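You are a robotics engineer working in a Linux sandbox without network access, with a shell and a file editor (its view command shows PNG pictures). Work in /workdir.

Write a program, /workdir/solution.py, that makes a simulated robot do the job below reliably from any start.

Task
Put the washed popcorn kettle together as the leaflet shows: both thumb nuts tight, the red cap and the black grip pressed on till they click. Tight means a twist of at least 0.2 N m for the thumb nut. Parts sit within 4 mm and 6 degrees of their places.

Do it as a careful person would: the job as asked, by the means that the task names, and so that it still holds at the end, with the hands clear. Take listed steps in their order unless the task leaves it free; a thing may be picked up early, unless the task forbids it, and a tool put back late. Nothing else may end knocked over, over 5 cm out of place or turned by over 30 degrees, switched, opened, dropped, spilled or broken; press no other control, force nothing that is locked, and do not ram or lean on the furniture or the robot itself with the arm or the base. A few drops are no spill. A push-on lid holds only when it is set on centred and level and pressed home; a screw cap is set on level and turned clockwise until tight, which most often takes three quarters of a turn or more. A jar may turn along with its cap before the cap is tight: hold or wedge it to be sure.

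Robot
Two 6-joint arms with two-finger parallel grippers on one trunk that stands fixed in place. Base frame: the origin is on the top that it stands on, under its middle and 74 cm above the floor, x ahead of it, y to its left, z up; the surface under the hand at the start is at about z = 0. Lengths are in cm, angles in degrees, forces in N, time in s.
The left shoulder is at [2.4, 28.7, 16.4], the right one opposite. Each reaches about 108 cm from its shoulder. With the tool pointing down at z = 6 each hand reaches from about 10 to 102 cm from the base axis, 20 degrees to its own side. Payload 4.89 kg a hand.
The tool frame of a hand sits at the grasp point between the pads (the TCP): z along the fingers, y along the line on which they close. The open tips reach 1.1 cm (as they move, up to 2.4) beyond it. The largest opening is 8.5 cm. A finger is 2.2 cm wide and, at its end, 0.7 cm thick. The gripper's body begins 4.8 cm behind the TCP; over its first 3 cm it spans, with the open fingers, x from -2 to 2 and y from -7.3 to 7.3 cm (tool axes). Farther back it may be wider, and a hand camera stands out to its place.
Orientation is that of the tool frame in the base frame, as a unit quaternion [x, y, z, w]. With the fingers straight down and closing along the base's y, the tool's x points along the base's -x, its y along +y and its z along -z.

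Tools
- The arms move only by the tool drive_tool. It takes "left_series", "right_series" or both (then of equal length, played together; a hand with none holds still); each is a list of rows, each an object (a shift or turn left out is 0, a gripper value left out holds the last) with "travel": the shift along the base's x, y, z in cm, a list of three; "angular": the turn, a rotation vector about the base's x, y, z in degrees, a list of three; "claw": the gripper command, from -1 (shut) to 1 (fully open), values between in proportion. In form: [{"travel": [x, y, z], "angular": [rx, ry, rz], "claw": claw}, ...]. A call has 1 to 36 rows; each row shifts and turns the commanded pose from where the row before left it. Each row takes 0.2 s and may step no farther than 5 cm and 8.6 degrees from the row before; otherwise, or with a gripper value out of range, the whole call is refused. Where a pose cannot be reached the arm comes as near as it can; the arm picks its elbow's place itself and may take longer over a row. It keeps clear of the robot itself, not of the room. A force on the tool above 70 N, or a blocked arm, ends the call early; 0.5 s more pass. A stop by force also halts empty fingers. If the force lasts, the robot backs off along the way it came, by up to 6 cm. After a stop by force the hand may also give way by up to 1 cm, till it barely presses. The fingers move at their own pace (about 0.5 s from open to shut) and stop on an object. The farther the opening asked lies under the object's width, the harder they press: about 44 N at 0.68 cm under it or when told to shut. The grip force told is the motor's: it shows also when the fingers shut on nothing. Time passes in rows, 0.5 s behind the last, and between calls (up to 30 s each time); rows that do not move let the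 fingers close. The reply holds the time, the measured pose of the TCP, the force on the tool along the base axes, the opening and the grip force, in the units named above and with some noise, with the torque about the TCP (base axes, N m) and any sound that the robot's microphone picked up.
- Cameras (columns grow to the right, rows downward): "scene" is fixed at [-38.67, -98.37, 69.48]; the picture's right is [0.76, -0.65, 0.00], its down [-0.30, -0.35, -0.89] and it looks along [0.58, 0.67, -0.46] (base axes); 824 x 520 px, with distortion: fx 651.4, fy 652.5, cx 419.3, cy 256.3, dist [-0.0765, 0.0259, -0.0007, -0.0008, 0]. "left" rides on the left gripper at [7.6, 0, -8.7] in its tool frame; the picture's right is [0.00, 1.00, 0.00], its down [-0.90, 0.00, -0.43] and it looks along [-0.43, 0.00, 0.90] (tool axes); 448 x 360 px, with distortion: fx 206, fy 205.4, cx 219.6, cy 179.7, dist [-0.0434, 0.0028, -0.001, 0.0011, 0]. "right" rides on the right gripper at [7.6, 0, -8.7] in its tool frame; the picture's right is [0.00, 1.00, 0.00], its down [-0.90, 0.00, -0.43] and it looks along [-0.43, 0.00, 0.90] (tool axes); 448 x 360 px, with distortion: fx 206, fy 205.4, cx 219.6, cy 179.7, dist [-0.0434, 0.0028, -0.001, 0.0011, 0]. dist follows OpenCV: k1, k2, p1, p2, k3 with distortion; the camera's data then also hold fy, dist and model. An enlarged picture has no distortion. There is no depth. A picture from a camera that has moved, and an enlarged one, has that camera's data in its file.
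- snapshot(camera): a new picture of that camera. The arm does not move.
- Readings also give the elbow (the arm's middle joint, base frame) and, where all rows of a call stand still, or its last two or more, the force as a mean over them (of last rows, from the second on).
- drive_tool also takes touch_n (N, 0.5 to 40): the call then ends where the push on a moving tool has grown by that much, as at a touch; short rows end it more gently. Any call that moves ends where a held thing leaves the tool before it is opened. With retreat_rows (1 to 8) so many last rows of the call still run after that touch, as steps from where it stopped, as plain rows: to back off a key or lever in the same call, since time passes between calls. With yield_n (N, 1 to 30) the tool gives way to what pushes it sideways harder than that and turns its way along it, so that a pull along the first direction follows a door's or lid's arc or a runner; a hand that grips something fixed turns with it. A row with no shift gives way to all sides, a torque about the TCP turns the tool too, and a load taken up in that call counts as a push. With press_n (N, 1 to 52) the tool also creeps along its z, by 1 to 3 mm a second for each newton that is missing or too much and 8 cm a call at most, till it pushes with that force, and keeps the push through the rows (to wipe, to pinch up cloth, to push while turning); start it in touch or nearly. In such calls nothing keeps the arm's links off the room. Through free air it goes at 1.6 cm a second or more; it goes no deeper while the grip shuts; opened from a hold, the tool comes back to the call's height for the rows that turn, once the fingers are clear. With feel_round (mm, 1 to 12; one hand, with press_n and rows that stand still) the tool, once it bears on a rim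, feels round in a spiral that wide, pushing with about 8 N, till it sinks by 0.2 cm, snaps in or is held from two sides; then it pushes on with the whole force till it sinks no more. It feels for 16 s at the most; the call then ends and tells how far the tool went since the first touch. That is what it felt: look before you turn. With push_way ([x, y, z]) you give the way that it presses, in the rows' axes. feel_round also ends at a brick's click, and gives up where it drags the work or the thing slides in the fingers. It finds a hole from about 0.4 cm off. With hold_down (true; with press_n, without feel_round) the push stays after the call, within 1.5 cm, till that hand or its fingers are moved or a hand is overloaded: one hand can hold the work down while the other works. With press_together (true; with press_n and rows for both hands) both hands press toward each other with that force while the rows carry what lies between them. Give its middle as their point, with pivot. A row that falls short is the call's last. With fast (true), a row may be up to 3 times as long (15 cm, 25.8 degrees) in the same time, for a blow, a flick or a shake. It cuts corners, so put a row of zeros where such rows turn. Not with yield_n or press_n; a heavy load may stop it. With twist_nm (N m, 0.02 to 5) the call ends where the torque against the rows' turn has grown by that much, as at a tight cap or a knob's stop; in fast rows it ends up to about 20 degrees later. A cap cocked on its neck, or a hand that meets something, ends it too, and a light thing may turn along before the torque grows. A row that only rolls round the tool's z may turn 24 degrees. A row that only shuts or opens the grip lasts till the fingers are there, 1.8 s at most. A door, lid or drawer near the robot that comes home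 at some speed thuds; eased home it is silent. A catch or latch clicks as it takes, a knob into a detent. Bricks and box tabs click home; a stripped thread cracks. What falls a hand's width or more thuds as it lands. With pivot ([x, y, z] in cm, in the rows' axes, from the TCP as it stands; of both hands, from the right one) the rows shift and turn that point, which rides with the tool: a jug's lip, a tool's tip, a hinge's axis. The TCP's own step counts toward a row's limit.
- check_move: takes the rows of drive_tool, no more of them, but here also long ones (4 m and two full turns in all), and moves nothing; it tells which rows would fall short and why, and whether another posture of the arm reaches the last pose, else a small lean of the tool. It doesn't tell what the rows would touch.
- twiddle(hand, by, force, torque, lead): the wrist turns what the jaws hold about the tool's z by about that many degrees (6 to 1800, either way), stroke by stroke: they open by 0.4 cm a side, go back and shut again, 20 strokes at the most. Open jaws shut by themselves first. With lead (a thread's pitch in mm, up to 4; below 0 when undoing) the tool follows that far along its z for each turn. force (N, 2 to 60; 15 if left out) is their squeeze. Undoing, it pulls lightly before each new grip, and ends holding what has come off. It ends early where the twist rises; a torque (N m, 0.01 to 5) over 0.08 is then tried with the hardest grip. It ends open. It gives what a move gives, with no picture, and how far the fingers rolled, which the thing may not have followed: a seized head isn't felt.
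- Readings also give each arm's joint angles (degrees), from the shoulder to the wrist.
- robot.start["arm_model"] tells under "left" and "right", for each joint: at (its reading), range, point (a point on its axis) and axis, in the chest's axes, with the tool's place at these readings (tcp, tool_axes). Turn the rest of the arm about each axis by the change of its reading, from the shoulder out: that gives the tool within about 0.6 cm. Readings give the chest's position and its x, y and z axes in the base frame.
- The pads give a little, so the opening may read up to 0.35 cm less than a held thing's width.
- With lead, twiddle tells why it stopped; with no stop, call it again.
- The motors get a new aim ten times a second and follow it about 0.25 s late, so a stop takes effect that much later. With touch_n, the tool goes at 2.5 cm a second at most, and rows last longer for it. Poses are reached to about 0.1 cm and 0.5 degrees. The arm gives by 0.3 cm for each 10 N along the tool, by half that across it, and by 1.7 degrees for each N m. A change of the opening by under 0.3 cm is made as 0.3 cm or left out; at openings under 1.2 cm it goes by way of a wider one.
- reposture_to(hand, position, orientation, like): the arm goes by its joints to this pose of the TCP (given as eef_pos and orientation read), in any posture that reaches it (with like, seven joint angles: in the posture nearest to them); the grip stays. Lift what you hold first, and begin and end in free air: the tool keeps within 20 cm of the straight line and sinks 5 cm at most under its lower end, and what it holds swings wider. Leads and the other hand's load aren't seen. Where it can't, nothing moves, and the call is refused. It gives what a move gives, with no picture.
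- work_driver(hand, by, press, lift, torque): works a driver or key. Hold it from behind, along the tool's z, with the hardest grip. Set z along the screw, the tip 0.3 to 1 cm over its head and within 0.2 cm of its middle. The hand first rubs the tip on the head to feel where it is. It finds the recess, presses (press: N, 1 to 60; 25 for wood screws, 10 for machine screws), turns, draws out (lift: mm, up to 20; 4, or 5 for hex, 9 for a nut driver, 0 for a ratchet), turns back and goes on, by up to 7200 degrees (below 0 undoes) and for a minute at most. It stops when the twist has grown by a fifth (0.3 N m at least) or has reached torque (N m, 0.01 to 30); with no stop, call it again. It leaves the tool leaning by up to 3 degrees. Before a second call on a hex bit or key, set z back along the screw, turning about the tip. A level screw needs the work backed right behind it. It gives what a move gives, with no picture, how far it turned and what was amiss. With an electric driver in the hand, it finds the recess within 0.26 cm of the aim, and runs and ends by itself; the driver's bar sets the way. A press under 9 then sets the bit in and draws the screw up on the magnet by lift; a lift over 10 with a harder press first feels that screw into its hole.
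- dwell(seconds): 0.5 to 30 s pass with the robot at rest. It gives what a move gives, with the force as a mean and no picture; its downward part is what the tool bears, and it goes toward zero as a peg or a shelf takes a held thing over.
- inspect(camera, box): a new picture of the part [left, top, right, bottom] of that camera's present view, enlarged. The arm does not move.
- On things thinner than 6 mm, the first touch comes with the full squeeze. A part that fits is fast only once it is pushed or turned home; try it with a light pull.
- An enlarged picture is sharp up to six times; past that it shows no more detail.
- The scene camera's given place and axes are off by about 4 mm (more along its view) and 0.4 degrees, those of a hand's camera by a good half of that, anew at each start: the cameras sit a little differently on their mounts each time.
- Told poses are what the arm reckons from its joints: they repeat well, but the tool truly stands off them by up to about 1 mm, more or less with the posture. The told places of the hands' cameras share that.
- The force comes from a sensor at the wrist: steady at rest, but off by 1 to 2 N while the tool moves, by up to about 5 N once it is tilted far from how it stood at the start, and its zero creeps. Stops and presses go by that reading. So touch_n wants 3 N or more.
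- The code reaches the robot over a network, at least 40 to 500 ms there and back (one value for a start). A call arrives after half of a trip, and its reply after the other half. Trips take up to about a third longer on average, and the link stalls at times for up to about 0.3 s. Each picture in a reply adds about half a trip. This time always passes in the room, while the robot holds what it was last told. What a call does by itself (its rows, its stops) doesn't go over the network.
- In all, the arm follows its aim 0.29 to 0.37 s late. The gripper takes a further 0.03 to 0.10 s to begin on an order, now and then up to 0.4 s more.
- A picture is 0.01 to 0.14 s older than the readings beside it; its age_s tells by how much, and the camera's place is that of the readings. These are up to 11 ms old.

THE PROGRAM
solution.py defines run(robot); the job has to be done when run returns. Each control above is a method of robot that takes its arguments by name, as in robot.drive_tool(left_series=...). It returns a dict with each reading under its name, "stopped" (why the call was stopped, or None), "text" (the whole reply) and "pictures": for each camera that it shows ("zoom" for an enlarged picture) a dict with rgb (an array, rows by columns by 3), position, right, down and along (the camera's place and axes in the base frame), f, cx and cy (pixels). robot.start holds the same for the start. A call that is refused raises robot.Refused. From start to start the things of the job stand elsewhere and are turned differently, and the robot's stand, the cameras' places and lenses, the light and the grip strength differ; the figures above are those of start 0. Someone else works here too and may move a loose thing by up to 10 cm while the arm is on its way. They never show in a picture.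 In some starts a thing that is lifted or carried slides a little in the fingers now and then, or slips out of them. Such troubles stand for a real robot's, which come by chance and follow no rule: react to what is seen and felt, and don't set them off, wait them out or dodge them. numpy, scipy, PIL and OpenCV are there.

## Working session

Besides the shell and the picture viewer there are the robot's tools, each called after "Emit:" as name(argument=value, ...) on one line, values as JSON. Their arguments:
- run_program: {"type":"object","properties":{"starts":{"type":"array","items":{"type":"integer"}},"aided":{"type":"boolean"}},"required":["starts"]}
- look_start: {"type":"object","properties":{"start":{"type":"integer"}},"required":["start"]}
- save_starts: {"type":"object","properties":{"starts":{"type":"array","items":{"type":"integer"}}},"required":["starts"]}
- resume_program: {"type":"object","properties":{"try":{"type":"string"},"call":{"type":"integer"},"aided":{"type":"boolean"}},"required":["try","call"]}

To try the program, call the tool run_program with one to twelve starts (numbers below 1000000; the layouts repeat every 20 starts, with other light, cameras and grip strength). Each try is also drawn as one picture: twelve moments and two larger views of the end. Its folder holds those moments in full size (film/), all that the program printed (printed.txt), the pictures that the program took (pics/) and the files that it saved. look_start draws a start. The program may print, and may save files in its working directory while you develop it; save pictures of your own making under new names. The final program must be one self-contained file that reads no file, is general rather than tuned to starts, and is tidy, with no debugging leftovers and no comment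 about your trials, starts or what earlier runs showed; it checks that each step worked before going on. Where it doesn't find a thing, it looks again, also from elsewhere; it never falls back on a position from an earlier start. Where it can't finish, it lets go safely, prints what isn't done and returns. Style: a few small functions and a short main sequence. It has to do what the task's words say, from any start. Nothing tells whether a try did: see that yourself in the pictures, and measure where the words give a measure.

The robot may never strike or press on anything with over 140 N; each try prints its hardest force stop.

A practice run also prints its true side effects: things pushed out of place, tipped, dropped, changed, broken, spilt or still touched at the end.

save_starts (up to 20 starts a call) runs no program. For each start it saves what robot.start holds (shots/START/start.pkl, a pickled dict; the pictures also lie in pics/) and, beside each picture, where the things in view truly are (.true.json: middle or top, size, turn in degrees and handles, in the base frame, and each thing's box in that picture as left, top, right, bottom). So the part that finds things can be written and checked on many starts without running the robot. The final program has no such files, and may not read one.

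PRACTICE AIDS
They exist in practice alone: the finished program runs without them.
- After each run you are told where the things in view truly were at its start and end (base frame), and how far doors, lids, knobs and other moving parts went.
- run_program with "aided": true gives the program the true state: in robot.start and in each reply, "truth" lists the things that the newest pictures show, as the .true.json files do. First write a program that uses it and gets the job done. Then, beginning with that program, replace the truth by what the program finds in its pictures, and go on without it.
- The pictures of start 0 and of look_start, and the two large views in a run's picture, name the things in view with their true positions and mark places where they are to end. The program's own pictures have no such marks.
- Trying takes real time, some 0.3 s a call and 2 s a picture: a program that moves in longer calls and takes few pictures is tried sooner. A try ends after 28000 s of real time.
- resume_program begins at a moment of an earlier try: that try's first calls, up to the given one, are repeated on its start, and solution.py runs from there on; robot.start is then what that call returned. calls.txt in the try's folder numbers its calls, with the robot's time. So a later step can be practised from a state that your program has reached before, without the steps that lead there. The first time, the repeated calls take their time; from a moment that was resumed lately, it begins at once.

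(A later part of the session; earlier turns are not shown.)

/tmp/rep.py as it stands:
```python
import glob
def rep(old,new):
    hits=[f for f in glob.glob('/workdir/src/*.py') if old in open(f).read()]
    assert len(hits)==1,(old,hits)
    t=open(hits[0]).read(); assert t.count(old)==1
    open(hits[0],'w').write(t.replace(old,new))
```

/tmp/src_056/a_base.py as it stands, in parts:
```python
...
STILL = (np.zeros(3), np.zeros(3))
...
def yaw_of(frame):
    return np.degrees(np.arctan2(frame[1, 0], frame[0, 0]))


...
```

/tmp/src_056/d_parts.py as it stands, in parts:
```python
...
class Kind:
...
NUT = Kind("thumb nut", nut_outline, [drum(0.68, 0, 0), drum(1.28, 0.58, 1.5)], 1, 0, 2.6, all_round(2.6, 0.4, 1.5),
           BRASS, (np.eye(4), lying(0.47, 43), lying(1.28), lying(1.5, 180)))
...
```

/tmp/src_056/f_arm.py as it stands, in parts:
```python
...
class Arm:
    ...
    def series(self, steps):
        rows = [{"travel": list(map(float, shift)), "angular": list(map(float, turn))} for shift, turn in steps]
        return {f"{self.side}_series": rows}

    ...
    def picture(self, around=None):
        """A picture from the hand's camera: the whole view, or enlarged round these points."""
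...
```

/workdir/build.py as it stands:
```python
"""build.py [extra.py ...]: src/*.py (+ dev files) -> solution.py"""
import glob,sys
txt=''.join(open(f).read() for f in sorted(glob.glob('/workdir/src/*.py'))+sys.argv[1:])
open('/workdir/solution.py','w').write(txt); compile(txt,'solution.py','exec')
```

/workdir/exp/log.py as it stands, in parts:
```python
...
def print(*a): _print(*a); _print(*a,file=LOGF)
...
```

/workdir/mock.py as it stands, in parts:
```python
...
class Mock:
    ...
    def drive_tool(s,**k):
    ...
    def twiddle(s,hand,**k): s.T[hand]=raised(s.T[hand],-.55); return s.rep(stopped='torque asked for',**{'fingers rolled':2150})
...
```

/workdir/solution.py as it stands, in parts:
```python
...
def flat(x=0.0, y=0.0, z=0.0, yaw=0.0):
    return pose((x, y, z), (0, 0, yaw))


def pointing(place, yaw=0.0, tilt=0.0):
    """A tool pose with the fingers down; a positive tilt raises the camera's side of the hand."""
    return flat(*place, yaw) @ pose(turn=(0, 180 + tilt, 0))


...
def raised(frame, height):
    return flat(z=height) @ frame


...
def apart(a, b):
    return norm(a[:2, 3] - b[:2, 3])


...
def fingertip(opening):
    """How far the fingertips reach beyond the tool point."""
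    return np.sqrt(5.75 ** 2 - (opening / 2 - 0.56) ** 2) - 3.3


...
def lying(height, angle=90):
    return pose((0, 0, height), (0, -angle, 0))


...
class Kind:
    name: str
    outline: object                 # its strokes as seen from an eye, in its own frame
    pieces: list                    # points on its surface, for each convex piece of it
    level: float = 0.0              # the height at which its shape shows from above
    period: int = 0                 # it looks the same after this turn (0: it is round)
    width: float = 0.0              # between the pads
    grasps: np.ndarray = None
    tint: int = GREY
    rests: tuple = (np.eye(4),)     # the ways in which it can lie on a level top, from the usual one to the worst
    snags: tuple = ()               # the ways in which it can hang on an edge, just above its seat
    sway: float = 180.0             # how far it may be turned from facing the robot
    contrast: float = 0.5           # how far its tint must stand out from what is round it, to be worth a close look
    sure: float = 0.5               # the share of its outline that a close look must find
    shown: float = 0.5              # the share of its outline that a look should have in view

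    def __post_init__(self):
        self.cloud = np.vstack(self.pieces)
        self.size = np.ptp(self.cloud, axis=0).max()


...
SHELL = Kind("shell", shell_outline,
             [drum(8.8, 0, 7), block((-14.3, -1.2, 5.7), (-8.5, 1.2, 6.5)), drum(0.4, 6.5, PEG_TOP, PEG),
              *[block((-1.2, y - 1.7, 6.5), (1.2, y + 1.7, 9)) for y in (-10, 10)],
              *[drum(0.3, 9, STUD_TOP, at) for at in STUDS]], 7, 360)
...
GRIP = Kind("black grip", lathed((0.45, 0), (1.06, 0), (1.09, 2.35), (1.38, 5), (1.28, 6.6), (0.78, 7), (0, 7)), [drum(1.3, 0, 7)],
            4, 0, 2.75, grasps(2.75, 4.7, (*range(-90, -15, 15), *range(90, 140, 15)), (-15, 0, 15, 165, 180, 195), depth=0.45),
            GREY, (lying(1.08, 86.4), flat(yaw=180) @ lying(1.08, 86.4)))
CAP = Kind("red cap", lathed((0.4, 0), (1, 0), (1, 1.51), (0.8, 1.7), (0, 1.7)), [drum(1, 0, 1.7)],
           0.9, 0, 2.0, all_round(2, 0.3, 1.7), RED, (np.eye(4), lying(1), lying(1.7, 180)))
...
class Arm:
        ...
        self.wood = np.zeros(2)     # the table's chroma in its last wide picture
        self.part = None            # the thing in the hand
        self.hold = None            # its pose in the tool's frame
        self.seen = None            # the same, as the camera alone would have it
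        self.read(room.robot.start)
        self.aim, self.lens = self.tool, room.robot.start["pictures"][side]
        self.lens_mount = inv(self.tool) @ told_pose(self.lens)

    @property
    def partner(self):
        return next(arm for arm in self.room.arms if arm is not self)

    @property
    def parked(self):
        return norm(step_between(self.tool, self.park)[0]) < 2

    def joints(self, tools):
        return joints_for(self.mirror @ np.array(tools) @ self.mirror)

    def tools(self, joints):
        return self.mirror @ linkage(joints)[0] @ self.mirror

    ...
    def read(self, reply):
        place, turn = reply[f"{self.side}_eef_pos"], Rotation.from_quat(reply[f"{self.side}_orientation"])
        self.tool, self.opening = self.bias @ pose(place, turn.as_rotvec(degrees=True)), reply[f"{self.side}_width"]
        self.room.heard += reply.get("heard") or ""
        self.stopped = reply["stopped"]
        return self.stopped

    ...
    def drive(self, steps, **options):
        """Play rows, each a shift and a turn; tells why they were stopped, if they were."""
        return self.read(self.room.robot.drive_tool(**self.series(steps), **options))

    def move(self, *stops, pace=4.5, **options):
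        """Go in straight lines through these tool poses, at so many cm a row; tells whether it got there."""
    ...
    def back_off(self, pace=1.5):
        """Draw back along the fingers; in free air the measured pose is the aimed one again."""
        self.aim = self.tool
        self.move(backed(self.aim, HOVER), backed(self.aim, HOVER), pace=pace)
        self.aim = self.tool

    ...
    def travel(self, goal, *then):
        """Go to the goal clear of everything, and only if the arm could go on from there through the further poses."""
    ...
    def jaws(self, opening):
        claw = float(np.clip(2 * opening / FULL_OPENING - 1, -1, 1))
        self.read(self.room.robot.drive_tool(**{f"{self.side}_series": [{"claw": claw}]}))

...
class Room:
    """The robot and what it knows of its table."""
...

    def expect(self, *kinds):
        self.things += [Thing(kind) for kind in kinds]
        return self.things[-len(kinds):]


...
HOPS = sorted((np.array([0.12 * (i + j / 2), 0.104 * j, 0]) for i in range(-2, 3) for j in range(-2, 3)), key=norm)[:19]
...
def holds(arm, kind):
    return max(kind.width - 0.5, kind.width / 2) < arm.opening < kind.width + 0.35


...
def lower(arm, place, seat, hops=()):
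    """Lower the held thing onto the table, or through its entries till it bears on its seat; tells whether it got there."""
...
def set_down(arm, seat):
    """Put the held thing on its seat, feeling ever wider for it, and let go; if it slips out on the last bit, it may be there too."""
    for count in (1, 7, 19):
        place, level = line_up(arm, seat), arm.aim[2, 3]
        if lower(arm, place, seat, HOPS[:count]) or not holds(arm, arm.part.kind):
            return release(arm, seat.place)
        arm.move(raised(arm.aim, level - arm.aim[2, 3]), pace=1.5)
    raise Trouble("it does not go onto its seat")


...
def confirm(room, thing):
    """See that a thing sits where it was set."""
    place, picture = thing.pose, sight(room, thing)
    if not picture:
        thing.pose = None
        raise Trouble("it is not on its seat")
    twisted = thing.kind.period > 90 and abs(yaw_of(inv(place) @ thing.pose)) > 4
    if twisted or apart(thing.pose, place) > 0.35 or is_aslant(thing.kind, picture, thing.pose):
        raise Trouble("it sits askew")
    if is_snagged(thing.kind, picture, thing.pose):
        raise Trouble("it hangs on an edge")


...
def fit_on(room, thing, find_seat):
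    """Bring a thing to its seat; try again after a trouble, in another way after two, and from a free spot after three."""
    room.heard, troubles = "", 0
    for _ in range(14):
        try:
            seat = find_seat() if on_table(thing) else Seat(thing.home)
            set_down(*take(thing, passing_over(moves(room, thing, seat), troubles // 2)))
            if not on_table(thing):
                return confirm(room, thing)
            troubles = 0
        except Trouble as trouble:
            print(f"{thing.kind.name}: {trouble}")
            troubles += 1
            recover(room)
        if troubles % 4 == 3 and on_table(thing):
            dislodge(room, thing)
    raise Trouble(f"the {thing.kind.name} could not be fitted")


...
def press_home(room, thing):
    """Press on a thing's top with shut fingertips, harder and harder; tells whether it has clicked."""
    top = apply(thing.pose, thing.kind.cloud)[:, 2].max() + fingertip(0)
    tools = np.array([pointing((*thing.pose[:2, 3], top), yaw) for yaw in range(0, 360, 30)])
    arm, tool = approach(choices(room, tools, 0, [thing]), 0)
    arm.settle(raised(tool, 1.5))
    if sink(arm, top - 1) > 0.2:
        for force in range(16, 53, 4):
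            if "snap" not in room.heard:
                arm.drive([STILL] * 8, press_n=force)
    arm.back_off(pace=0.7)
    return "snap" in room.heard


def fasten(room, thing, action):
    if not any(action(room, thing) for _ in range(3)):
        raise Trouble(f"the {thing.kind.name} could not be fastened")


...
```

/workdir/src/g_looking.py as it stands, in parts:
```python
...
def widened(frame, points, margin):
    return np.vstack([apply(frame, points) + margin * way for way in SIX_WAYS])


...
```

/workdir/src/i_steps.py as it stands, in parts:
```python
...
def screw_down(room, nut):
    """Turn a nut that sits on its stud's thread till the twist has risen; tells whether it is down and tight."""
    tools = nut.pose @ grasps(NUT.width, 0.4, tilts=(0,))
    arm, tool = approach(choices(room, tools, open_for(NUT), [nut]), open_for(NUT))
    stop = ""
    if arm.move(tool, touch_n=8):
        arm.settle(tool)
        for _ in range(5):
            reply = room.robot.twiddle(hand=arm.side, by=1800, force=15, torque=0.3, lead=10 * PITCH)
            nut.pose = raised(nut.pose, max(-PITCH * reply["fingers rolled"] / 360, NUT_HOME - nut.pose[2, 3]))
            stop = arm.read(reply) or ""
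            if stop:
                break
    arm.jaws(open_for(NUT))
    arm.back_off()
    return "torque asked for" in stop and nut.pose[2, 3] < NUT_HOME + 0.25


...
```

```bash
cd /workdir && python3 - <<'EOF'
exec(open('/tmp/rep.py').read())
rep('''    shown: float = 0.5              # the share of its outline that a look should have in view
''','''    shown: float = 0.5              # the share of its outline that a look should have in view
    doubt: float = 0.35             # how far from its seat a look may put it while it sits there
''')
rep('''flat(yaw=180) @ lying(1.08, 86.4)))''','''flat(yaw=180) @ lying(1.08, 86.4)), doubt=0.65)''')
rep('''apart(thing.pose, place) > 0.35 or''','''apart(thing.pose, place) > thing.kind.doubt or''')
rep('''    def expect(self, *kinds):''','''    @property
    def clicked(self):
        """Whether the part that was set down last has clicked home, and has not popped off since."""
        return self.heard.rfind("snap") > self.heard.rfind("pop")

    def expect(self, *kinds):''')
rep('''    for count in (1, 7, 19):
''','''    arm.room.heard = ""
    for count in (1, 7, 19):
''')
rep('''        if lower(arm, place, seat, HOPS[:count]) or not holds(arm, arm.part.kind):''','''        if lower(arm, place, seat, HOPS[:count]) or arm.room.clicked or not holds(arm, arm.part.kind):''')
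rep('''    room.heard, troubles = "", 0
''','''    troubles = 0
''')
rep('''                return confirm(room, thing)''','''                return room.clicked or confirm(room, thing)''')
rep('''            if "snap" not in room.heard:''','''            if not room.clicked:''')
rep('''    return "snap" in room.heard''','''    return room.clicked''')
EOF
python3 build.py && diff /tmp/solution_056.py solution.py; cat > exp/r219b.py <<'EOF'
np.set_printoptions(suppress=True,linewidth=200,precision=3)
def run(robot):
    robot.start=dict(robot.start,pictures={a:robot.snapshot(camera=a)['pictures'][a] for a in ('left','right')})
    robot.start.update({k:v for k,v in robot.dwell(seconds=0.5).items() if k!='pictures'})
    room=Room(robot); room.wall=57; a=room.arms[1]
    def seen():
        return {(u['name'],tuple(np.round(u['centre'],2)),u['yaw'],u['tilt']) for c in ('scene','left','right') for u in robot.snapshot(camera=c)['truth']}
    def truth(tag,names):
        d=robot.dwell(seconds=0.5); print(tag,d[a.side+'_eef_pos'],d[a.side+'_force'],d[a.side+'_wrist_torque'],d[a.side+'_width'],'heard',room.heard)
        for n,c,y,t in sorted(seen()):
            if n in names: print('    ',n,np.array(c),y,t)
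    shell,grip,cap=room.expect(SHELL,GRIP,CAP); shell.pose=flat(34.9,-2.05); grip.pose=flat(21.9+.3,-2.03+.55,6.9); cap.pose=flat(34.9,-2.05,14.2)
    room.heard='snappop'; print('clicked before',room.clicked)
    fasten(room,grip,press_home); N=('handle grip','kettle shell'); truth('pressed',N)
    G=pointing((21.9,-2.03,11.8+fingertip(2.7)),0); a.jaws(4.5); a.travel(raised(G,7))
    a.move(G,pace=1,touch_n=5); a.jaws(0); a.move(raised(G,.3),pace=.1); truth('pull',N)
    a.move(G,pace=.1); a.jaws(4.5); a.back_off()
    for y in (8.35,-12.45):
        G=pointing((34.9,y,11.5+fingertip(2.6)),90 if y>0 else -90); a.jaws(4); a.travel(raised(G,7)); a.move(G,pace=1,touch_n=5); a.jaws(0); truth('nut',('thumb nut',))
        for _ in range(2):
            print(a.drive([(np.zeros(3),(0,0,-.5))]*6,twist_nm=0.15)); truth('turned',('thumb nut',))
        a.jaws(4); a.back_off()
    truth('end',[n for n,*_ in seen()])
EOF
python3 build.py exp/r219b.py
```

```text
505a506
>     doubt: float = 0.35             # how far from its seat a look may put it while it sits there
556c557
<             GREY, (lying(1.08, 86.4), flat(yaw=180) @ lying(1.08, 86.4)))
---
>             GREY, (lying(1.08, 86.4), flat(yaw=180) @ lying(1.08, 86.4)), doubt=0.65)
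887a889,893
>     @property
>     def clicked(self):
>         """Whether the part that was set down last has clicked home, and has not popped off since."""
>         return self.heard.rfind("snap") > self.heard.rfind("pop")
> 
1282a1289
>     arm.room.heard = ""
1285c1292
<         if lower(arm, place, seat, HOPS[:count]) or not holds(arm, arm.part.kind):
---
>         if lower(arm, place, seat, HOPS[:count]) or arm.room.clicked or not holds(arm, arm.part.kind):
1371c1378
<     if twisted or apart(thing.pose, place) > 0.35 or is_aslant(thing.kind, picture, thing.pose):
---
>     if twisted or apart(thing.pose, place) > thing.kind.doubt or is_aslant(thing.kind, picture, thing.pose):
1400c1407
<     room.heard, troubles = "", 0
---
>     troubles = 0
1406c1413
<                 return confirm(room, thing)
---
>                 return room.clicked or confirm(room, thing)
1443c1450
<             if "snap" not in room.heard:
---
>             if not room.clicked:
1446c1453
<     return "snap" in room.heard
---
>     return room.clicked
```

Emit:
resume_program(try="056_start219", call=667, aided=true)

```text
start 219: the program ran to its end; ended at 1439 s after 83 calls; force stops 0; side effects: none; picture: runs/062_start219/film.png
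truly, at the start (base frame, cm): inner pot middle [58.2, 18.6, 4.1], turned 31.0 degrees; stirrer middle [26.3, -26.2, 6.3], turned -95.0 degrees; crossbar middle [46.1, -30.4, 1.7], turned -91.0 degrees; spacer middle [10.3, -20.7, 0.8], turned 175.0 degrees; half lid middle [19.6, 20.2, 1.5], turned 94.0 degrees; spacer middle [15.1, -7.5, 0.8], turned 76.0 degrees; half lid middle [36.8, 22.9, 1.5], turned -90.0 degrees; thumb nut middle [31.6, -40.5, 0.8], turned -121.0 degrees; thumb nut middle [42.0, -45.5, 0.8], turned -107.0 degrees; handle grip middle [37.1, 38.9, 1.3], turned -88.0 degrees; kettle leaflet middle [63.6, -34.2, 13.3], turned -90.0 degrees; decaf pod carton middle [85.5, -24.0, 5.0], turned 95.0 degrees; lungo pod carton middle [85.5, -35.0, 5.0], turned 88.0 degrees; wooden rest middle [46.1, -30.4, 0.7], turned -91.0 degrees
truly, at the end (base frame, cm): inner pot middle [35.0, -2.1, 6.3], turned -14.0 degrees; crossbar middle [34.9, -2.1, 10.8], turned 90.0 degrees; half lid middle [39.9, -2.1, 11.2], turned 90.0 degrees; spacer middle [34.9, -12.4, 9.8], turned 93.0 degrees; half lid middle [29.9, -2.1, 11.2], turned -91.0 degrees; drive gear middle [34.9, -2.1, 13.3], turned 179.0 degrees; thumb nut middle [34.9, -12.5, 11.8], turned 128.0 degrees; thumb nut middle [34.9, 8.3, 11.8], turned -69.0 degrees; shaft cap middle [34.9, -2.1, 15.0], turned -18.0 degrees; handle grip middle [21.9, -2.0, 10.3], turned 7.0 degrees; kettle shell middle [32.1, -2.0, 6.2], turned -90.0 degrees; wooden rest middle [46.1, -30.4, 0.7], turned -91.0 degrees; kettle leaflet middle [63.6, -34.2, 13.3], turned -90.0 degrees
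clicked before False
pressed [41.97, 35.96, 46.06] [-0.6, -0.4, -1.1] [0.08, -0.1, 0.02] 3.79 heard snappopsnap
     handle grip [21.9 -2.  10.3] 7.0 0
     kettle shell [32.1 -2.   6.2] -90.0 0
pull [21.93, -2.02, 14.19] [-0.5, -0.6, -9.8] [0.04, -0.13, 0.05] 2.76 heard snappopsnap
     handle grip [21.9 -2.  10.3] 7.0 0
     kettle shell [32.1 -2.   6.2] -90.0 0
nut [34.94, 8.37, 13.95] [0.7, 0.6, 3.0] [0.03, -0.33, 0.11] 2.57 heard snappopsnap
     thumb nut [ 34.9 -12.4  11.8] 127.0 0
     thumb nut [34.9  8.4 11.8] -69.0 0
stopped in row 3 (left hand): the torque grew by the amount asked; the commanded pose is now the measured one
turned [34.94, 8.36, 13.95] [0.1, -0.5, 0.5] [-0.06, -0.28, 0.15] 2.57 heard snappopsnap
     thumb nut [ 34.9 -12.4  11.8] 127.0 0
     thumb nut [34.9  8.4 11.8] -69.0 0
stopped in row 3 (left hand): the torque grew by the amount asked; the commanded pose is now the measured one
turned [34.94, 8.37, 13.95] [-1.5, 0.7, 2.8] [0.11, 0.09, 0.06] 2.57 heard snappopsnap
     thumb nut [ 34.9 -12.4  11.8] 127.0 0
     thumb nut [34.9  8.4 11.8] -69.0 0
nut [34.88, -12.44, 13.92] [-4.3, -0.2, 1.3] [0.13, -0.22, -0.07] 2.57 heard snappopsnap
     thumb nut [ 34.9 -12.5  11.8] 127.0 0
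     thumb nut [34.9  8.3 11.8] -69.0 0
stopped in row 3 (left hand): the torque grew by the amount asked; the commanded pose is now the measured one
turned [34.88, -12.44, 13.91] [-0.9, 0.4, 1.5] [0.11, 0.11, -0.15] 2.57 heard snappopsnap
     thumb nut [ 34.9 -12.5  11.8] 127.0 0
     thumb nut [34.9  8.3 11.8] -69.0 0
None
turned [34.88, -12.44, 13.91] [-0.7, 0.2, 1.1] [0.06, 0.13, -0.07] 2.57 heard snappopsnap
     thumb nut [ 34.9 -12.5  11.8] 128.0 0
     thumb nut [34.9  8.3 11.8] -69.0 0
end [34.88, -12.42, 20.93] [-0.2, -0.2, -0.5] [0.06, -0.05, 0.02] 4.03 heard snappopsnap
     crossbar [34.9 -2.1 10.8] 90.0 0
     drive gear [34.9 -2.1 13.3] 179.0 0
     half lid [29.9 -2.1 11.2] -91.0 0
     half lid [39.9 -2.1 11.2] 90.0 0
     handle grip [21.9 -2.  10.3] 7.0 0
     inner pot [35.  -2.1  6.3] -14.0 0
     kettle leaflet [ 63.6 -34.2  13.3] -90.0 0
     kettle shell [32.1 -2.   6.2] -90.0 0
     shaft cap [34.9 -2.1 15. ] -18.0 0
     spacer [ 34.9 -12.4   9.8] 93.0 0
     thumb nut [ 34.9 -12.5  11.8] 128.0 0
     thumb nut [34.9  8.3 11.8] -69.0 0
     wooden rest [ 46.1 -30.4   0.7] -91.0 0
```

```bash
cd /workdir && python3 - <<'EOF'
s=open('exp/r219b.py').read()
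i=s.index("    room.heard='snappop'"); j=s.index("    for y in (8.35")
s=s[:i]+s[j:]
s=s.replace("""        for _ in range(2):
            print(a.drive([(np.zeros(3),(0,0,-.5))]*6,twist_nm=0.15)); truth('turned',('thumb nut',))""","""        for _ in range(5):
            a.drive([(np.zeros(3),(0,0,-.5))]*3+[STILL]); print('tool yaw %.1f'%yaw_of(a.tool)); truth('turned',('thumb nut',))""")
s=s[:s.index("    truth('end'")]
open('exp/r219c.py','w').write(s)
EOF
python3 build.py exp/r219c.py
```

```text
(no output)
```

Emit:
resume_program(try="056_start219", call=667, aided=true)

```text
start 219: the program ran to its end; ended at 1401 s after 76 calls; force stops 0; side effects: none; picture: runs/063_start219/film.png
truly, at the start (base frame, cm): inner pot middle [58.2, 18.6, 4.1], turned 31.0 degrees; stirrer middle [26.3, -26.2, 6.3], turned -95.0 degrees; crossbar middle [46.1, -30.4, 1.7], turned -91.0 degrees; spacer middle [10.3, -20.7, 0.8], turned 175.0 degrees; half lid middle [19.6, 20.2, 1.5], turned 94.0 degrees; spacer middle [15.1, -7.5, 0.8], turned 76.0 degrees; half lid middle [36.8, 22.9, 1.5], turned -90.0 degrees; thumb nut middle [31.6, -40.5, 0.8], turned -121.0 degrees; thumb nut middle [42.0, -45.5, 0.8], turned -107.0 degrees; handle grip middle [37.1, 38.9, 1.3], turned -88.0 degrees; kettle leaflet middle [63.6, -34.2, 13.3], turned -90.0 degrees; decaf pod carton middle [85.5, -24.0, 5.0], turned 95.0 degrees; lungo pod carton middle [85.5, -35.0, 5.0], turned 88.0 degrees; wooden rest middle [46.1, -30.4, 0.7], turned -91.0 degrees
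truly, at the end (base frame, cm): inner pot middle [34.9, -2.1, 6.3], turned -14.0 degrees; crossbar middle [34.9, -2.1, 10.8], turned 90.0 degrees; half lid middle [39.9, -2.1, 11.2], turned 90.0 degrees; spacer middle [34.9, -12.4, 9.8], turned 93.0 degrees; half lid middle [29.9, -2.1, 11.2], turned -91.0 degrees; drive gear middle [34.9, -2.1, 13.3], turned 179.0 degrees; thumb nut middle [34.9, -12.4, 11.8], turned 127.0 degrees; thumb nut middle [34.9, 8.4, 11.8], turned -72.0 degrees; shaft cap middle [34.9, -2.1, 15.0], turned -18.0 degrees; handle grip middle [21.9, -2.0, 10.4], turned 7.0 degrees; kettle shell middle [32.1, -2.0, 6.2], turned -90.0 degrees; wooden rest middle [46.1, -30.4, 0.7], turned -91.0 degrees; kettle leaflet middle [63.6, -34.2, 13.3], turned -90.0 degrees
nut [34.92, 8.35, 13.93] [3.9, -0.4, -0.5] [-0.06, -0.22, 0.14] 2.57 heard 
     thumb nut [ 34.9 -12.4  11.8] 127.0 0
     thumb nut [34.9  8.4 11.8] -69.0 0
tool yaw -90.8
turned [34.92, 8.36, 13.93] [-2.2, 0.8, 2.0] [0.14, 0.0, 0.23] 2.57 heard 
     thumb nut [ 34.9 -12.4  11.8] 127.0 0
     thumb nut [34.9  8.4 11.8] -70.0 0
tool yaw -92.3
turned [34.92, 8.37, 13.93] [0.8, -0.9, -0.2] [0.08, 0.07, 0.28] 2.57 heard 
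     thumb nut [ 34.9 -12.4  11.8] 127.0 0
     thumb nut [34.9  8.4 11.8] -70.0 0
tool yaw -93.9
turned [34.93, 8.37, 13.92] [1.1, -0.8, 0.0] [-0.02, -0.05, 0.32] 2.57 heard 
     thumb nut [ 34.9 -12.4  11.8] 127.0 0
     thumb nut [34.9  8.4 11.8] -71.0 0
tool yaw -95.4
turned [34.93, 8.38, 13.92] [-1.8, 0.5, 1.8] [0.16, 0.07, 0.21] 2.57 heard 
     thumb nut [ 34.9 -12.4  11.8] 127.0 0
     thumb nut [34.9  8.4 11.8] -71.0 0
tool yaw -96.9
turned [34.93, 8.39, 13.92] [4.6, -0.9, -0.3] [0.05, 0.01, 0.25] 2.59 heard 
     thumb nut [ 34.9 -12.4  11.8] 127.0 0
     thumb nut [34.9  8.4 11.8] -72.0 0
nut [34.88, -12.44, 13.86] [-1.7, -0.3, -0.1] [-0.06, -0.25, 0.03] 2.57 heard 
     thumb nut [ 34.9 -12.4  11.8] 127.0 0
     thumb nut [34.9  8.4 11.8] -72.0 0
tool yaw 88.9
turned [34.88, -12.45, 13.85] [-2.8, -0.9, -0.1] [-0.06, -0.02, 0.11] 2.57 heard 
     thumb nut [ 34.9 -12.4  11.8] 127.0 0
     thumb nut [34.9  8.4 11.8] -72.0 0
tool yaw 87.4
turned [34.88, -12.46, 13.84] [-3.7, -0.7, 0.0] [0.06, -0.21, -0.03] 2.57 heard 
     thumb nut [ 34.9 -12.4  11.8] 127.0 0
     thumb nut [34.9  8.4 11.8] -72.0 0
tool yaw 85.9
turned [34.88, -12.44, 13.83] [-3.3, 0.1, -0.2] [0.0, 0.12, 0.09] 2.52 heard 
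     thumb nut [ 34.9 -12.4  11.8] 127.0 0
     thumb nut [34.9  8.4 11.8] -72.0 0
tool yaw 84.5
turned [34.87, -12.44, 13.82] [-0.5, 0.0, 0.0] [0.01, -0.04, 0.19] 2.52 heard 
     thumb nut [ 34.9 -12.4  11.8] 127.0 0
     thumb nut [34.9  8.4 11.8] -72.0 0
tool yaw 82.7
turned [34.88, -12.45, 13.81] [-3.5, -0.4, 0.0] [0.04, 0.11, 0.17] 2.52 heard 
     thumb nut [ 34.9 -12.4  11.8] 127.0 0
     thumb nut [34.9  8.4 11.8] -72.0 0
```

```bash
cd /workdir && python3 - <<'EOF'
s=open('exp/r219c.py').read()
s=s.replace("for y in (8.35,-12.45)","for y in (-12.45,)").replace("range(5)","range(10)").replace("*3+[STILL]","*5+[STILL]*3")
open('exp/r219c.py','w').write(s)
EOF
python3 build.py exp/r219c.py; grep -h "STOPPED twiddle" runs/05[0-5]*/log.txt runs/04*/log.txt | sed 's/.*STOPPED//' | sort | uniq -c | sort -rn | head
```

```text
(no output)
```

Emit:
resume_program(try="056_start219", call=667, aided=true)

```text
start 219: the program ran to its end; ended at 1388 s after 64 calls; force stops 0; side effects: none; picture: runs/064_start219/film.png
truly, at the start (base frame, cm): inner pot middle [58.2, 18.6, 4.1], turned 31.0 degrees; stirrer middle [26.3, -26.2, 6.3], turned -95.0 degrees; crossbar middle [46.1, -30.4, 1.7], turned -91.0 degrees; spacer middle [10.3, -20.7, 0.8], turned 175.0 degrees; half lid middle [19.6, 20.2, 1.5], turned 94.0 degrees; spacer middle [15.1, -7.5, 0.8], turned 76.0 degrees; half lid middle [36.8, 22.9, 1.5], turned -90.0 degrees; thumb nut middle [31.6, -40.5, 0.8], turned -121.0 degrees; thumb nut middle [42.0, -45.5, 0.8], turned -107.0 degrees; handle grip middle [37.1, 38.9, 1.3], turned -88.0 degrees; kettle leaflet middle [63.6, -34.2, 13.3], turned -90.0 degrees; decaf pod carton middle [85.5, -24.0, 5.0], turned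 95.0 degrees; lungo pod carton middle [85.5, -35.0, 5.0], turned 88.0 degrees; wooden rest middle [46.1, -30.4, 0.7], turned -91.0 degrees
truly, at the end (base frame, cm): inner pot middle [35.0, -2.1, 6.3], turned -14.0 degrees; stirrer middle [34.9, -2.1, 8.8], turned -91.0 degrees; crossbar middle [34.9, -2.1, 10.8], turned 90.0 degrees; half lid middle [39.9, -2.1, 11.2], turned 90.0 degrees; spacer middle [34.9, -12.4, 9.8], turned 93.0 degrees; half lid middle [29.9, -2.1, 11.2], turned -91.0 degrees; drive gear middle [34.9, -2.1, 13.3], turned 179.0 degrees; thumb nut middle [34.9, -12.5, 11.8], turned 122.0 degrees; thumb nut middle [34.9, 8.3, 11.8], turned -69.0 degrees; shaft cap middle [34.9, -2.1, 15.0], turned -18.0 degrees; handle grip middle [21.9, -2.0, 10.4], turned 7.0 degrees; kettle shell middle [32.1, -2.0, 6.2], turned -90.0 degrees; wooden rest middle [46.1, -30.4, 0.7], turned -91.0 degrees; kettle leaflet middle [63.6, -34.2, 13.3], turned -90.0 degrees
nut [34.88, -12.48, 13.9] [-1.4, -0.7, 0.5] [0.01, 0.19, -0.04] 2.57 heard 
     thumb nut [ 34.9 -12.5  11.8] 127.0 0
     thumb nut [34.9  8.3 11.8] -69.0 0
tool yaw 87.7
turned [34.87, -12.48, 13.89] [-1.9, 0.6, 0.6] [0.14, -0.26, -0.11] 2.57 heard 
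     thumb nut [ 34.9 -12.5  11.8] 127.0 0
     thumb nut [34.9  8.3 11.8] -69.0 0
tool yaw 85.1
turned [34.87, -12.48, 13.89] [0.1, -0.8, 0.1] [0.05, 0.14, 0.0] 2.52 heard 
     thumb nut [ 34.9 -12.5  11.8] 127.0 0
     thumb nut [34.9  8.3 11.8] -69.0 0
tool yaw 82.8
turned [34.87, -12.47, 13.88] [-1.0, 0.7, 1.0] [0.12, -0.02, 0.1] 2.52 heard 
     thumb nut [ 34.9 -12.5  11.8] 127.0 0
     thumb nut [34.9  8.3 11.8] -69.0 0
tool yaw 80.6
turned [34.87, -12.47, 13.88] [0.5, -0.4, 0.0] [-0.13, -0.14, 0.26] 2.52 heard 
     thumb nut [ 34.9 -12.5  11.8] 127.0 0
     thumb nut [34.9  8.3 11.8] -69.0 0
tool yaw 78.2
turned [34.87, -12.46, 13.88] [0.4, -1.2, 0.3] [0.08, -0.04, 0.25] 2.52 heard 
     thumb nut [ 34.9 -12.5  11.8] 126.0 0
     thumb nut [34.9  8.3 11.8] -69.0 0
tool yaw 75.7
turned [34.87, -12.46, 13.88] [-1.2, 0.3, 1.7] [0.24, 0.07, 0.22] 2.57 heard 
     thumb nut [ 34.9 -12.5  11.8] 125.0 0
     thumb nut [34.9  8.3 11.8] -69.0 0
tool yaw 73.2
turned [34.87, -12.45, 13.87] [0.7, -0.4, 0.0] [0.1, 0.17, 0.22] 2.57 heard 
     thumb nut [ 34.9 -12.5  11.8] 124.0 0
     thumb nut [34.9  8.3 11.8] -69.0 0
tool yaw 70.5
turned [34.87, -12.44, 13.87] [-1.4, 1.1, 1.2] [0.09, -0.08, 0.22] 2.57 heard 
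     thumb nut [ 34.9 -12.5  11.8] 123.0 0
     thumb nut [34.9  8.3 11.8] -69.0 0
tool yaw 68.1
turned [34.88, -12.44, 13.86] [-1.4, 0.9, 0.8] [-0.04, -0.28, 0.23] 2.59 heard 
     thumb nut [ 34.9 -12.5  11.8] 123.0 0
     thumb nut [34.9  8.3 11.8] -69.0 0
tool yaw 65.6
turned [34.88, -12.43, 13.85] [-1.4, 1.2, 1.6] [0.08, -0.07, 0.17] 2.59 heard 
     thumb nut [ 34.9 -12.5  11.8] 122.0 0
     thumb nut [34.9  8.3 11.8] -69.0 0
```

```bash
cd /workdir && cat > exp/r219d.py <<'EOF'
np.set_printoptions(suppress=True,linewidth=200,precision=3)
def run(robot):
    robot.start=dict(robot.start,pictures={a:robot.snapshot(camera=a)['pictures'][a] for a in ('left','right')})
    robot.start.update({k:v for k,v in robot.dwell(seconds=0.5).items() if k!='pictures'})
    room=Room(robot); room.wall=57; a=room.arms[1]
    def yaw(y):
        T=robot.snapshot(camera='left')['truth']
        return [(u['name'][:5],u['yaw']) for u in T if (u['name']=='thumb nut' and abs(u['centre'][1]-y)<1) or u['name']=='crossbar']
    def tq(n=12):
        v=[robot.dwell(seconds=0.5)['left_wrist_torque'][2] for _ in range(n)]; return '%.3f +- %.3f'%(np.mean(v),np.std(v)/n**.5)
    shell,grip,cap=room.expect(SHELL,GRIP,CAP); shell.pose=flat(34.9,-2.05); grip.pose=flat(21.9,-2.03,6.9); cap.pose=flat(34.9,-2.05,14.2)
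    def go(y):
        G=pointing((34.9,y,11.5+fingertip(2.6)),90 if y>0 else -90); a.jaws(4); a.travel(raised(G,7)); a.move(G,pace=1,touch_n=5); print('nut',y,yaw(y),'zero',tq())
    def tw(y,**k):
        r=robot.twiddle(hand='left',force=15,**k); a.read(r); print(k,'rolled',r['fingers rolled'],(r['stopped'] or '')[:90],r.get('heard'),yaw(y))
    y=-12.45; go(y); a.jaws(0)
    a.drive([(np.zeros(3),(0,0,4))]*25); print('undone',yaw(y),tq())
    for _ in range(22):
        a.drive([(np.zeros(3),(0,0,-2))]*3); print('tool %.0f'%yaw_of(a.tool),yaw(y),tq())
    a.jaws(4); a.back_off()
    y=8.35; go(y)
    for t in (.2,.25,.3,.3,.35,.4,.5,.6,.8,1.0): tw(y,by=180,torque=t,lead=1)
    a.jaws(4); a.back_off()
EOF
python3 build.py exp/r219d.py
```

```text
(no output)
```

Emit:
resume_program(try="056_start219", call=667, aided=true)

```text
start 219: the program ran to its end; ended at 1936 s after 385 calls; force stops 0; side effects: none; picture: runs/065_start219/film.png
truly, at the start (base frame, cm): inner pot middle [58.2, 18.6, 4.1], turned 31.0 degrees; stirrer middle [26.3, -26.2, 6.3], turned -95.0 degrees; crossbar middle [46.1, -30.4, 1.7], turned -91.0 degrees; spacer middle [10.3, -20.7, 0.8], turned 175.0 degrees; half lid middle [19.6, 20.2, 1.5], turned 94.0 degrees; spacer middle [15.1, -7.5, 0.8], turned 76.0 degrees; half lid middle [36.8, 22.9, 1.5], turned -90.0 degrees; thumb nut middle [31.6, -40.5, 0.8], turned -121.0 degrees; thumb nut middle [42.0, -45.5, 0.8], turned -107.0 degrees; handle grip middle [37.1, 38.9, 1.3], turned -88.0 degrees; kettle leaflet middle [63.6, -34.2, 13.3], turned -90.0 degrees; decaf pod carton middle [85.5, -24.0, 5.0], turned 95.0 degrees; lungo pod carton middle [85.5, -35.0, 5.0], turned 88.0 degrees;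 wooden rest middle [46.1, -30.4, 0.7], turned -91.0 degrees
truly, at the end (base frame, cm): inner pot middle [34.9, -2.1, 6.3], turned -13.0 degrees; crossbar middle [34.8, -2.1, 10.8], turned 90.0 degrees; half lid middle [39.8, -2.0, 11.2], turned 90.0 degrees; spacer middle [34.8, -12.4, 9.8], turned 93.0 degrees; half lid middle [29.9, -2.0, 11.2], turned -91.0 degrees; drive gear middle [34.8, -2.1, 13.3], turned 179.0 degrees; thumb nut middle [34.8, -12.4, 11.8], turned 123.0 degrees; thumb nut middle [34.8, 8.4, 11.8], turned -71.0 degrees; shaft cap middle [34.8, -2.1, 15.0], turned -18.0 degrees; handle grip middle [21.8, -2.0, 10.4], turned 7.0 degrees; kettle shell middle [32.0, -2.0, 6.2], turned -90.0 degrees
 0.028 +- 0.003
tool 166 [('cross', 90.0), ('thumb', -157.0)] 0.032 +- 0.003
tool 160 [('cross', 90.0), ('thumb', -162.0)] 0.023 +- 0.002
tool 154 [('cross', 90.0), ('thumb', -168.0)] 0.036 +- 0.002
tool 148 [('cross', 90.0), ('thumb', -174.0)] 0.022 +- 0.003
tool 142 [('cross', 90.0), ('thumb', 180.0)] 0.037 +- 0.003
tool 136 [('cross', 90.0), ('thumb', 174.0)] 0.025 +- 0.003
tool 130 [('cross', 90.0), ('thumb', 168.0)] 0.029 +- 0.002
tool 124 [('cross', 90.0), ('thumb', 162.0)] 0.032 +- 0.008
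tool 118 [('cross', 90.0), ('thumb', 157.0)] 0.012 +- 0.008
tool 112 [('cross', 90.0), ('thumb', 153.0)] 0.016 +- 0.011
tool 106 [('cross', 90.0), ('thumb', 150.0)] 0.025 +- 0.016
tool 101 [('cross', 90.0), ('thumb', 145.0)] 0.028 +- 0.015
tool 94 [('cross', 90.0), ('thumb', 139.0)] 0.048 +- 0.019
tool 89 [('cross', 90.0), ('thumb', 134.0)] 0.102 +- 0.017
tool 83 [('cross', 90.0), ('thumb', 130.0)] 0.158 +- 0.017
tool 77 [('cross', 90.0), ('thumb', 126.0)] 0.193 +- 0.016
tool 71 [('cross', 90.0), ('thumb', 123.0)] 0.172 +- 0.009
tool 65 [('cross', 90.0), ('thumb', 123.0)] 0.114 +- 0.011
tool 58 [('cross', 89.0), ('thumb', 122.0)] 0.021 +- 0.016
nut 8.35 [('cross', 89.0), ('thumb', -69.0)] zero 0.034 +- 0.001
{'by': 180, 'torque': 0.2, 'lead': 1} rolled 0.0 the twist at the wrist rose to the torque asked for None [('cross', 90.0), ('thumb', -69.0)]
{'by': 180, 'torque': 0.25, 'lead': 1} rolled 0.0 the twist at the wrist rose to the torque asked for None [('cross', 90.0), ('thumb', -71.0)]
{'by': 180, 'torque': 0.3, 'lead': 1} rolled 0.0 the twist at the wrist rose to the torque asked for None [('cross', 90.0), ('thumb', -72.0)]
{'by': 180, 'torque': 0.3, 'lead': 1} rolled 0.0 the twist at the wrist rose to the torque asked for None [('cross', 90.0), ('thumb', -72.0)]
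{'by': 180, 'torque': 0.35, 'lead': 1} rolled 0.0 the twist at the wrist rose to the torque asked for None [('cross', 90.0), ('thumb', -72.0)]
{'by': 180, 'torque': 0.4, 'lead': 1} rolled 0.0 the twist at the wrist rose to the torque asked for None [('cross', 90.0), ('thumb', -72.0)]
{'by': 180, 'torque': 0.5, 'lead': 1} rolled 180.0  None [('cross', 90.0), ('thumb', -73.0)]
{'by': 180, 'torque': 0.6, 'lead': 1} rolled 180.0  None [('cross', 90.0), ('thumb', -75.0)]
{'by': 180, 'torque': 0.8, 'lead': 1} rolled 180.0  None [('cross', 90.0), ('thumb', -76.0)]
{'by': 180, 'torque': 1.0, 'lead': 1} rolled 90.0 it turns too hard, or the strokes slip, at about 0.78 N m None [('cross', 90.0), ('thumb', -71.0)]
```

```bash
cd /workdir
cat > exp/nut0.py <<'EOF'
np.set_printoptions(suppress=True,linewidth=200,precision=2)
class X:
    def __init__(s,robot,c=(34.9,-2.05)):
        s.r=robot; s.c=c
        robot.start=dict(robot.start,pictures={a:robot.snapshot(camera=a)['pictures'][a] for a in ('left','right')})
        robot.start.update({k:v for k,v in robot.dwell(seconds=0.5).items() if k!='pictures'})
        s.room=room=Room(robot); room.wall=57; s.a=room.arms[1]
        shell,grip,cap=room.expect(SHELL,GRIP,CAP); shell.pose=flat(*c); grip.pose=flat(c[0]-13,c[1],6.9); cap.pose=flat(*c,14.2)
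    def yaw(s):
        T=s.T=s.r.snapshot(camera=s.a.side)['truth']
        n=[u['yaw'] for u in T if u['name']=='thumb nut' and abs(u['centre'][1]-s.y)<1]; b=[u['yaw'] for u in T if u['name']=='crossbar']
        return 'nut %s bar %s'%(n,b)
    def tq(s,n=6):
        return np.array([s.r.dwell(seconds=0.5)[s.a.side+'_wrist_torque'][2] for _ in range(n)])
    def go(s,side,low=0.4,yaw=None,opening=4):
        a=s.a; s.y=s.c[1]+10.4*side
        s.G=G=pointing((s.c[0],s.y,11.1+low+fingertip(2.6 if opening else 0)),(90*side if yaw is None else yaw)); a.jaws(opening); a.travel(raised(G,7)); a.move(G,pace=1,touch_n=5); print('at',s.y,s.yaw(),'zero',s.tq(3))
    def roll(s,step,n,**k):
        a=s.a; r=s.r.drive_tool(**a.series([(np.zeros(3),(0,0,-step))]*n),**k); a.read(r); s.last=r
        return 'tool %.0f tq %s F %s w %.2f g %.0f %s %s'%(yaw_of(a.tool),r[a.side+'_wrist_torque'],r[a.side+'_force'],a.opening,r[a.side+'_grip_force'],r.get('heard') or '',(r['stopped'] or '')[:70])
    def tw(s,**k):
        r=s.r.twiddle(hand=s.a.side,**k); s.a.read(r); print(k,'rolled',r['fingers rolled'],(r['stopped'] or '')[:90],r.get('heard'),s.yaw())
    def leave(s): s.a.jaws(4); s.a.back_off()
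EOF
cat > exp/nut1.py <<'EOF'
def run(robot):
    x=X(robot); a=x.a
    x.go(-1,yaw=-40); print([u for u in x.T if u['name']=='thumb nut'][0])
    a.picture(widened(flat(34.9,x.y,11.1),NUT.cloud,0.5))
    for step,n,k in ((8,6,{}),(8,6,{}),(23.9,3,{}),(23.9,3,{}),(23.9,3,{}),(25,3,{'fast':True}),(2,30,{}),(2,30,{})):
        a.jaws(0); m=x.roll(step,n,**k); y1=x.yaw(); t=x.tq(4); a.jaws(4); print(step,n,k,m,t,y1,'| open',x.yaw()); x.roll(-step*n/4,4)
    x.leave()
    x.go(1,low=1.4,opening=0,yaw=140)
    for f in (20,35,50):
        print('press',f,x.roll(0,6,press_n=f)); print('   ',x.roll(4,8,press_n=f),x.yaw())
    a.back_off(); print(x.yaw())
EOF
python3 build.py exp/nut0.py exp/nut1.py
```

```text
(no output)
```

Emit:
resume_program(try="056_start219", call=667, aided=true)

```text
start 219: the program ran to its end; ended at 1480 s after 114 calls; force stops 0; side effects: none; picture: runs/066_start219/film.png
truly, at the start (base frame, cm): inner pot middle [58.2, 18.6, 4.1], turned 31.0 degrees; stirrer middle [26.3, -26.2, 6.3], turned -95.0 degrees; crossbar middle [46.1, -30.4, 1.7], turned -91.0 degrees; spacer middle [10.3, -20.7, 0.8], turned 175.0 degrees; half lid middle [19.6, 20.2, 1.5], turned 94.0 degrees; spacer middle [15.1, -7.5, 0.8], turned 76.0 degrees; half lid middle [36.8, 22.9, 1.5], turned -90.0 degrees; thumb nut middle [31.6, -40.5, 0.8], turned -121.0 degrees; thumb nut middle [42.0, -45.5, 0.8], turned -107.0 degrees; handle grip middle [37.1, 38.9, 1.3], turned -88.0 degrees; kettle leaflet middle [63.6, -34.2, 13.3], turned -90.0 degrees; decaf pod carton middle [85.5, -24.0, 5.0], turned 95.0 degrees; lungo pod carton middle [85.5, -35.0, 5.0], turned 88.0 degrees; wooden rest middle [46.1, -30.4, 0.7], turned -91.0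 degrees
truly, at the end (base frame, cm): inner pot middle [34.9, -2.1, 6.3], turned -14.0 degrees; crossbar middle [34.9, -2.1, 10.8], turned 90.0 degrees; half lid middle [39.9, -2.0, 11.2], turned 90.0 degrees; spacer middle [34.8, -12.4, 9.8], turned 93.0 degrees; half lid middle [30.0, -2.0, 11.2], turned -91.0 degrees; drive gear middle [34.9, -2.1, 13.3], turned 179.0 degrees; thumb nut middle [34.8, -12.5, 11.8], turned 118.0 degrees; thumb nut middle [35.0, 8.3, 11.8], turned -71.0 degrees; shaft cap middle [34.9, -2.1, 15.0], turned -18.0 degrees; handle grip middle [21.9, -1.9, 10.4], turned 7.0 degrees; kettle shell middle [32.1, -2.0, 6.2], turned -90.0 degrees; wooden rest middle [46.1, -30.4, 0.7], turned -91.0 degrees
at -12.45 nut [127.0] bar [90.0] zero [0.04 0.04 0.04]
{'name': 'thumb nut', 'centre': [34.9, -12.4, 11.8], 'size': [2.6, 2.6, 1.5], 'yaw': 127.0, 'tilt': 0, 'foot_top_z': [11.1, 12.6]}
8 6 {} tool 93 tq [0.02, -0.14, 0.34] F [-0.8, -0.4, 0.1] w 2.59 g 44   [0.11 0.13 0.06 0.11] nut [123.0] bar [90.0] | open nut [123.0] bar [90.0]
8 6 {} tool 92 tq [0.07, -0.09, 0.32] F [-0.9, -0.4, -0.5] w 2.59 g 44   [0.25 0.01 0.06 0.04] nut [123.0] bar [90.0] | open nut [123.0] bar [90.0]
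23.9 3 {} tool 69 tq [0.07, -0.08, 0.5] F [-1.0, -0.3, -0.6] w 2.57 g 43   [0.22 0.21 0.19 0.19] nut [121.0] bar [90.0] | open nut [121.0] bar [90.0]
23.9 3 {} tool 69 tq [0.04, -0.1, 0.51] F [-1.0, -0.3, -0.3] w 2.57 g 44   [0.29 0.25 0.19 0.2 ] nut [121.0] bar [90.0] | open nut [120.0] bar [90.0]
23.9 3 {} tool 69 tq [-0.01, -0.04, 0.52] F [-0.3, 0.2, -0.3] w 2.57 g 44   [0.23 0.26 0.19 0.19] nut [120.0] bar [90.0] | open nut [120.0] bar [90.0]
25 3 {'fast': True} tool 66 tq [0.01, -0.09, 0.46] F [-0.5, 0.1, -0.4] w 2.57 g 43   [0.19 0.2  0.17 0.16] nut [120.0] bar [90.0] | open nut [120.0] bar [90.0]
2 30 {} tool 80 tq [0.05, -0.09, 0.17] F [-0.7, -0.3, -0.4] w 2.57 g 44   [ 0.12 -0.1   0.02  0.01] nut [119.0] bar [90.0] | open nut [119.0] bar [90.0]
2 30 {} tool 80 tq [0.04, -0.09, 0.17] F [-0.4, -0.1, 0.2] w 2.57 g 44   [-0.04 -0.08 -0.11 -0.16] nut [118.0] bar [90.0] | open nut [118.0] bar [90.0]
at 8.350000000000001 nut [-69.0] bar [90.0] zero [0.05 0.05 0.04]
press 20 tool -40 tq [0.08, 0.06, 0.06] F [-5.0, 3.5, 21.2] w 0.00 g 33  
    tool -71 tq [0.1, 0.07, 0.15] F [-5.2, 2.4, 21.1] w 0.00 g 34   nut [-69.0] bar [90.0]
press 35 tool -71 tq [0.15, 0.18, 0.12] F [-8.1, 2.2, 35.7] w 0.00 g 34  
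    tool -103 tq [0.13, 0.14, 0.26] F [-7.7, 1.8, 33.1] w 0.00 g 34   nut [-70.0] bar [90.0]
press 50 tool -103 tq [0.22, 0.22, 0.22] F [-11.1, 6.8, 49.3] w 0.00 g 34  
    tool -135 tq [-0.02, 0.09, 0.35] F [-5.8, 2.8, 47.8] w 0.00 g 34   nut [-71.0] bar [90.0]
nut [-71.0] bar [90.0]
```

```bash
cd /workdir && cat > exp/nut2.py <<'EOF'
def run(robot):
    x=X(robot); a=x.a
    x.go(-1,yaw=-60)
    for step,n in ((3,1),(8,3),(23.9,2)):
        print('air',step,x.roll(step,n)); x.roll(-step*n/2,2)
    print(x.last['text'][:900])
    for step in (3,6):
        a.jaws(0); print('undo',x.roll(-8,9),x.yaw()); a.jaws(4); x.roll(18,4); a.jaws(0)
        for i in range(int(90/step)):
            print(x.roll(step,1),x.yaw())
        a.jaws(4); x.roll(-18,5)
    x.leave()
    x.go(1)
    for _ in range(6): x.tw(by=1200,torque=2,force=60)
    x.leave()
EOF
python3 build.py exp/nut0.py exp/nut2.py; ls runs/066_start219/pics | grep zoom
```

```text
735_zoom.json
735_zoom.png
```

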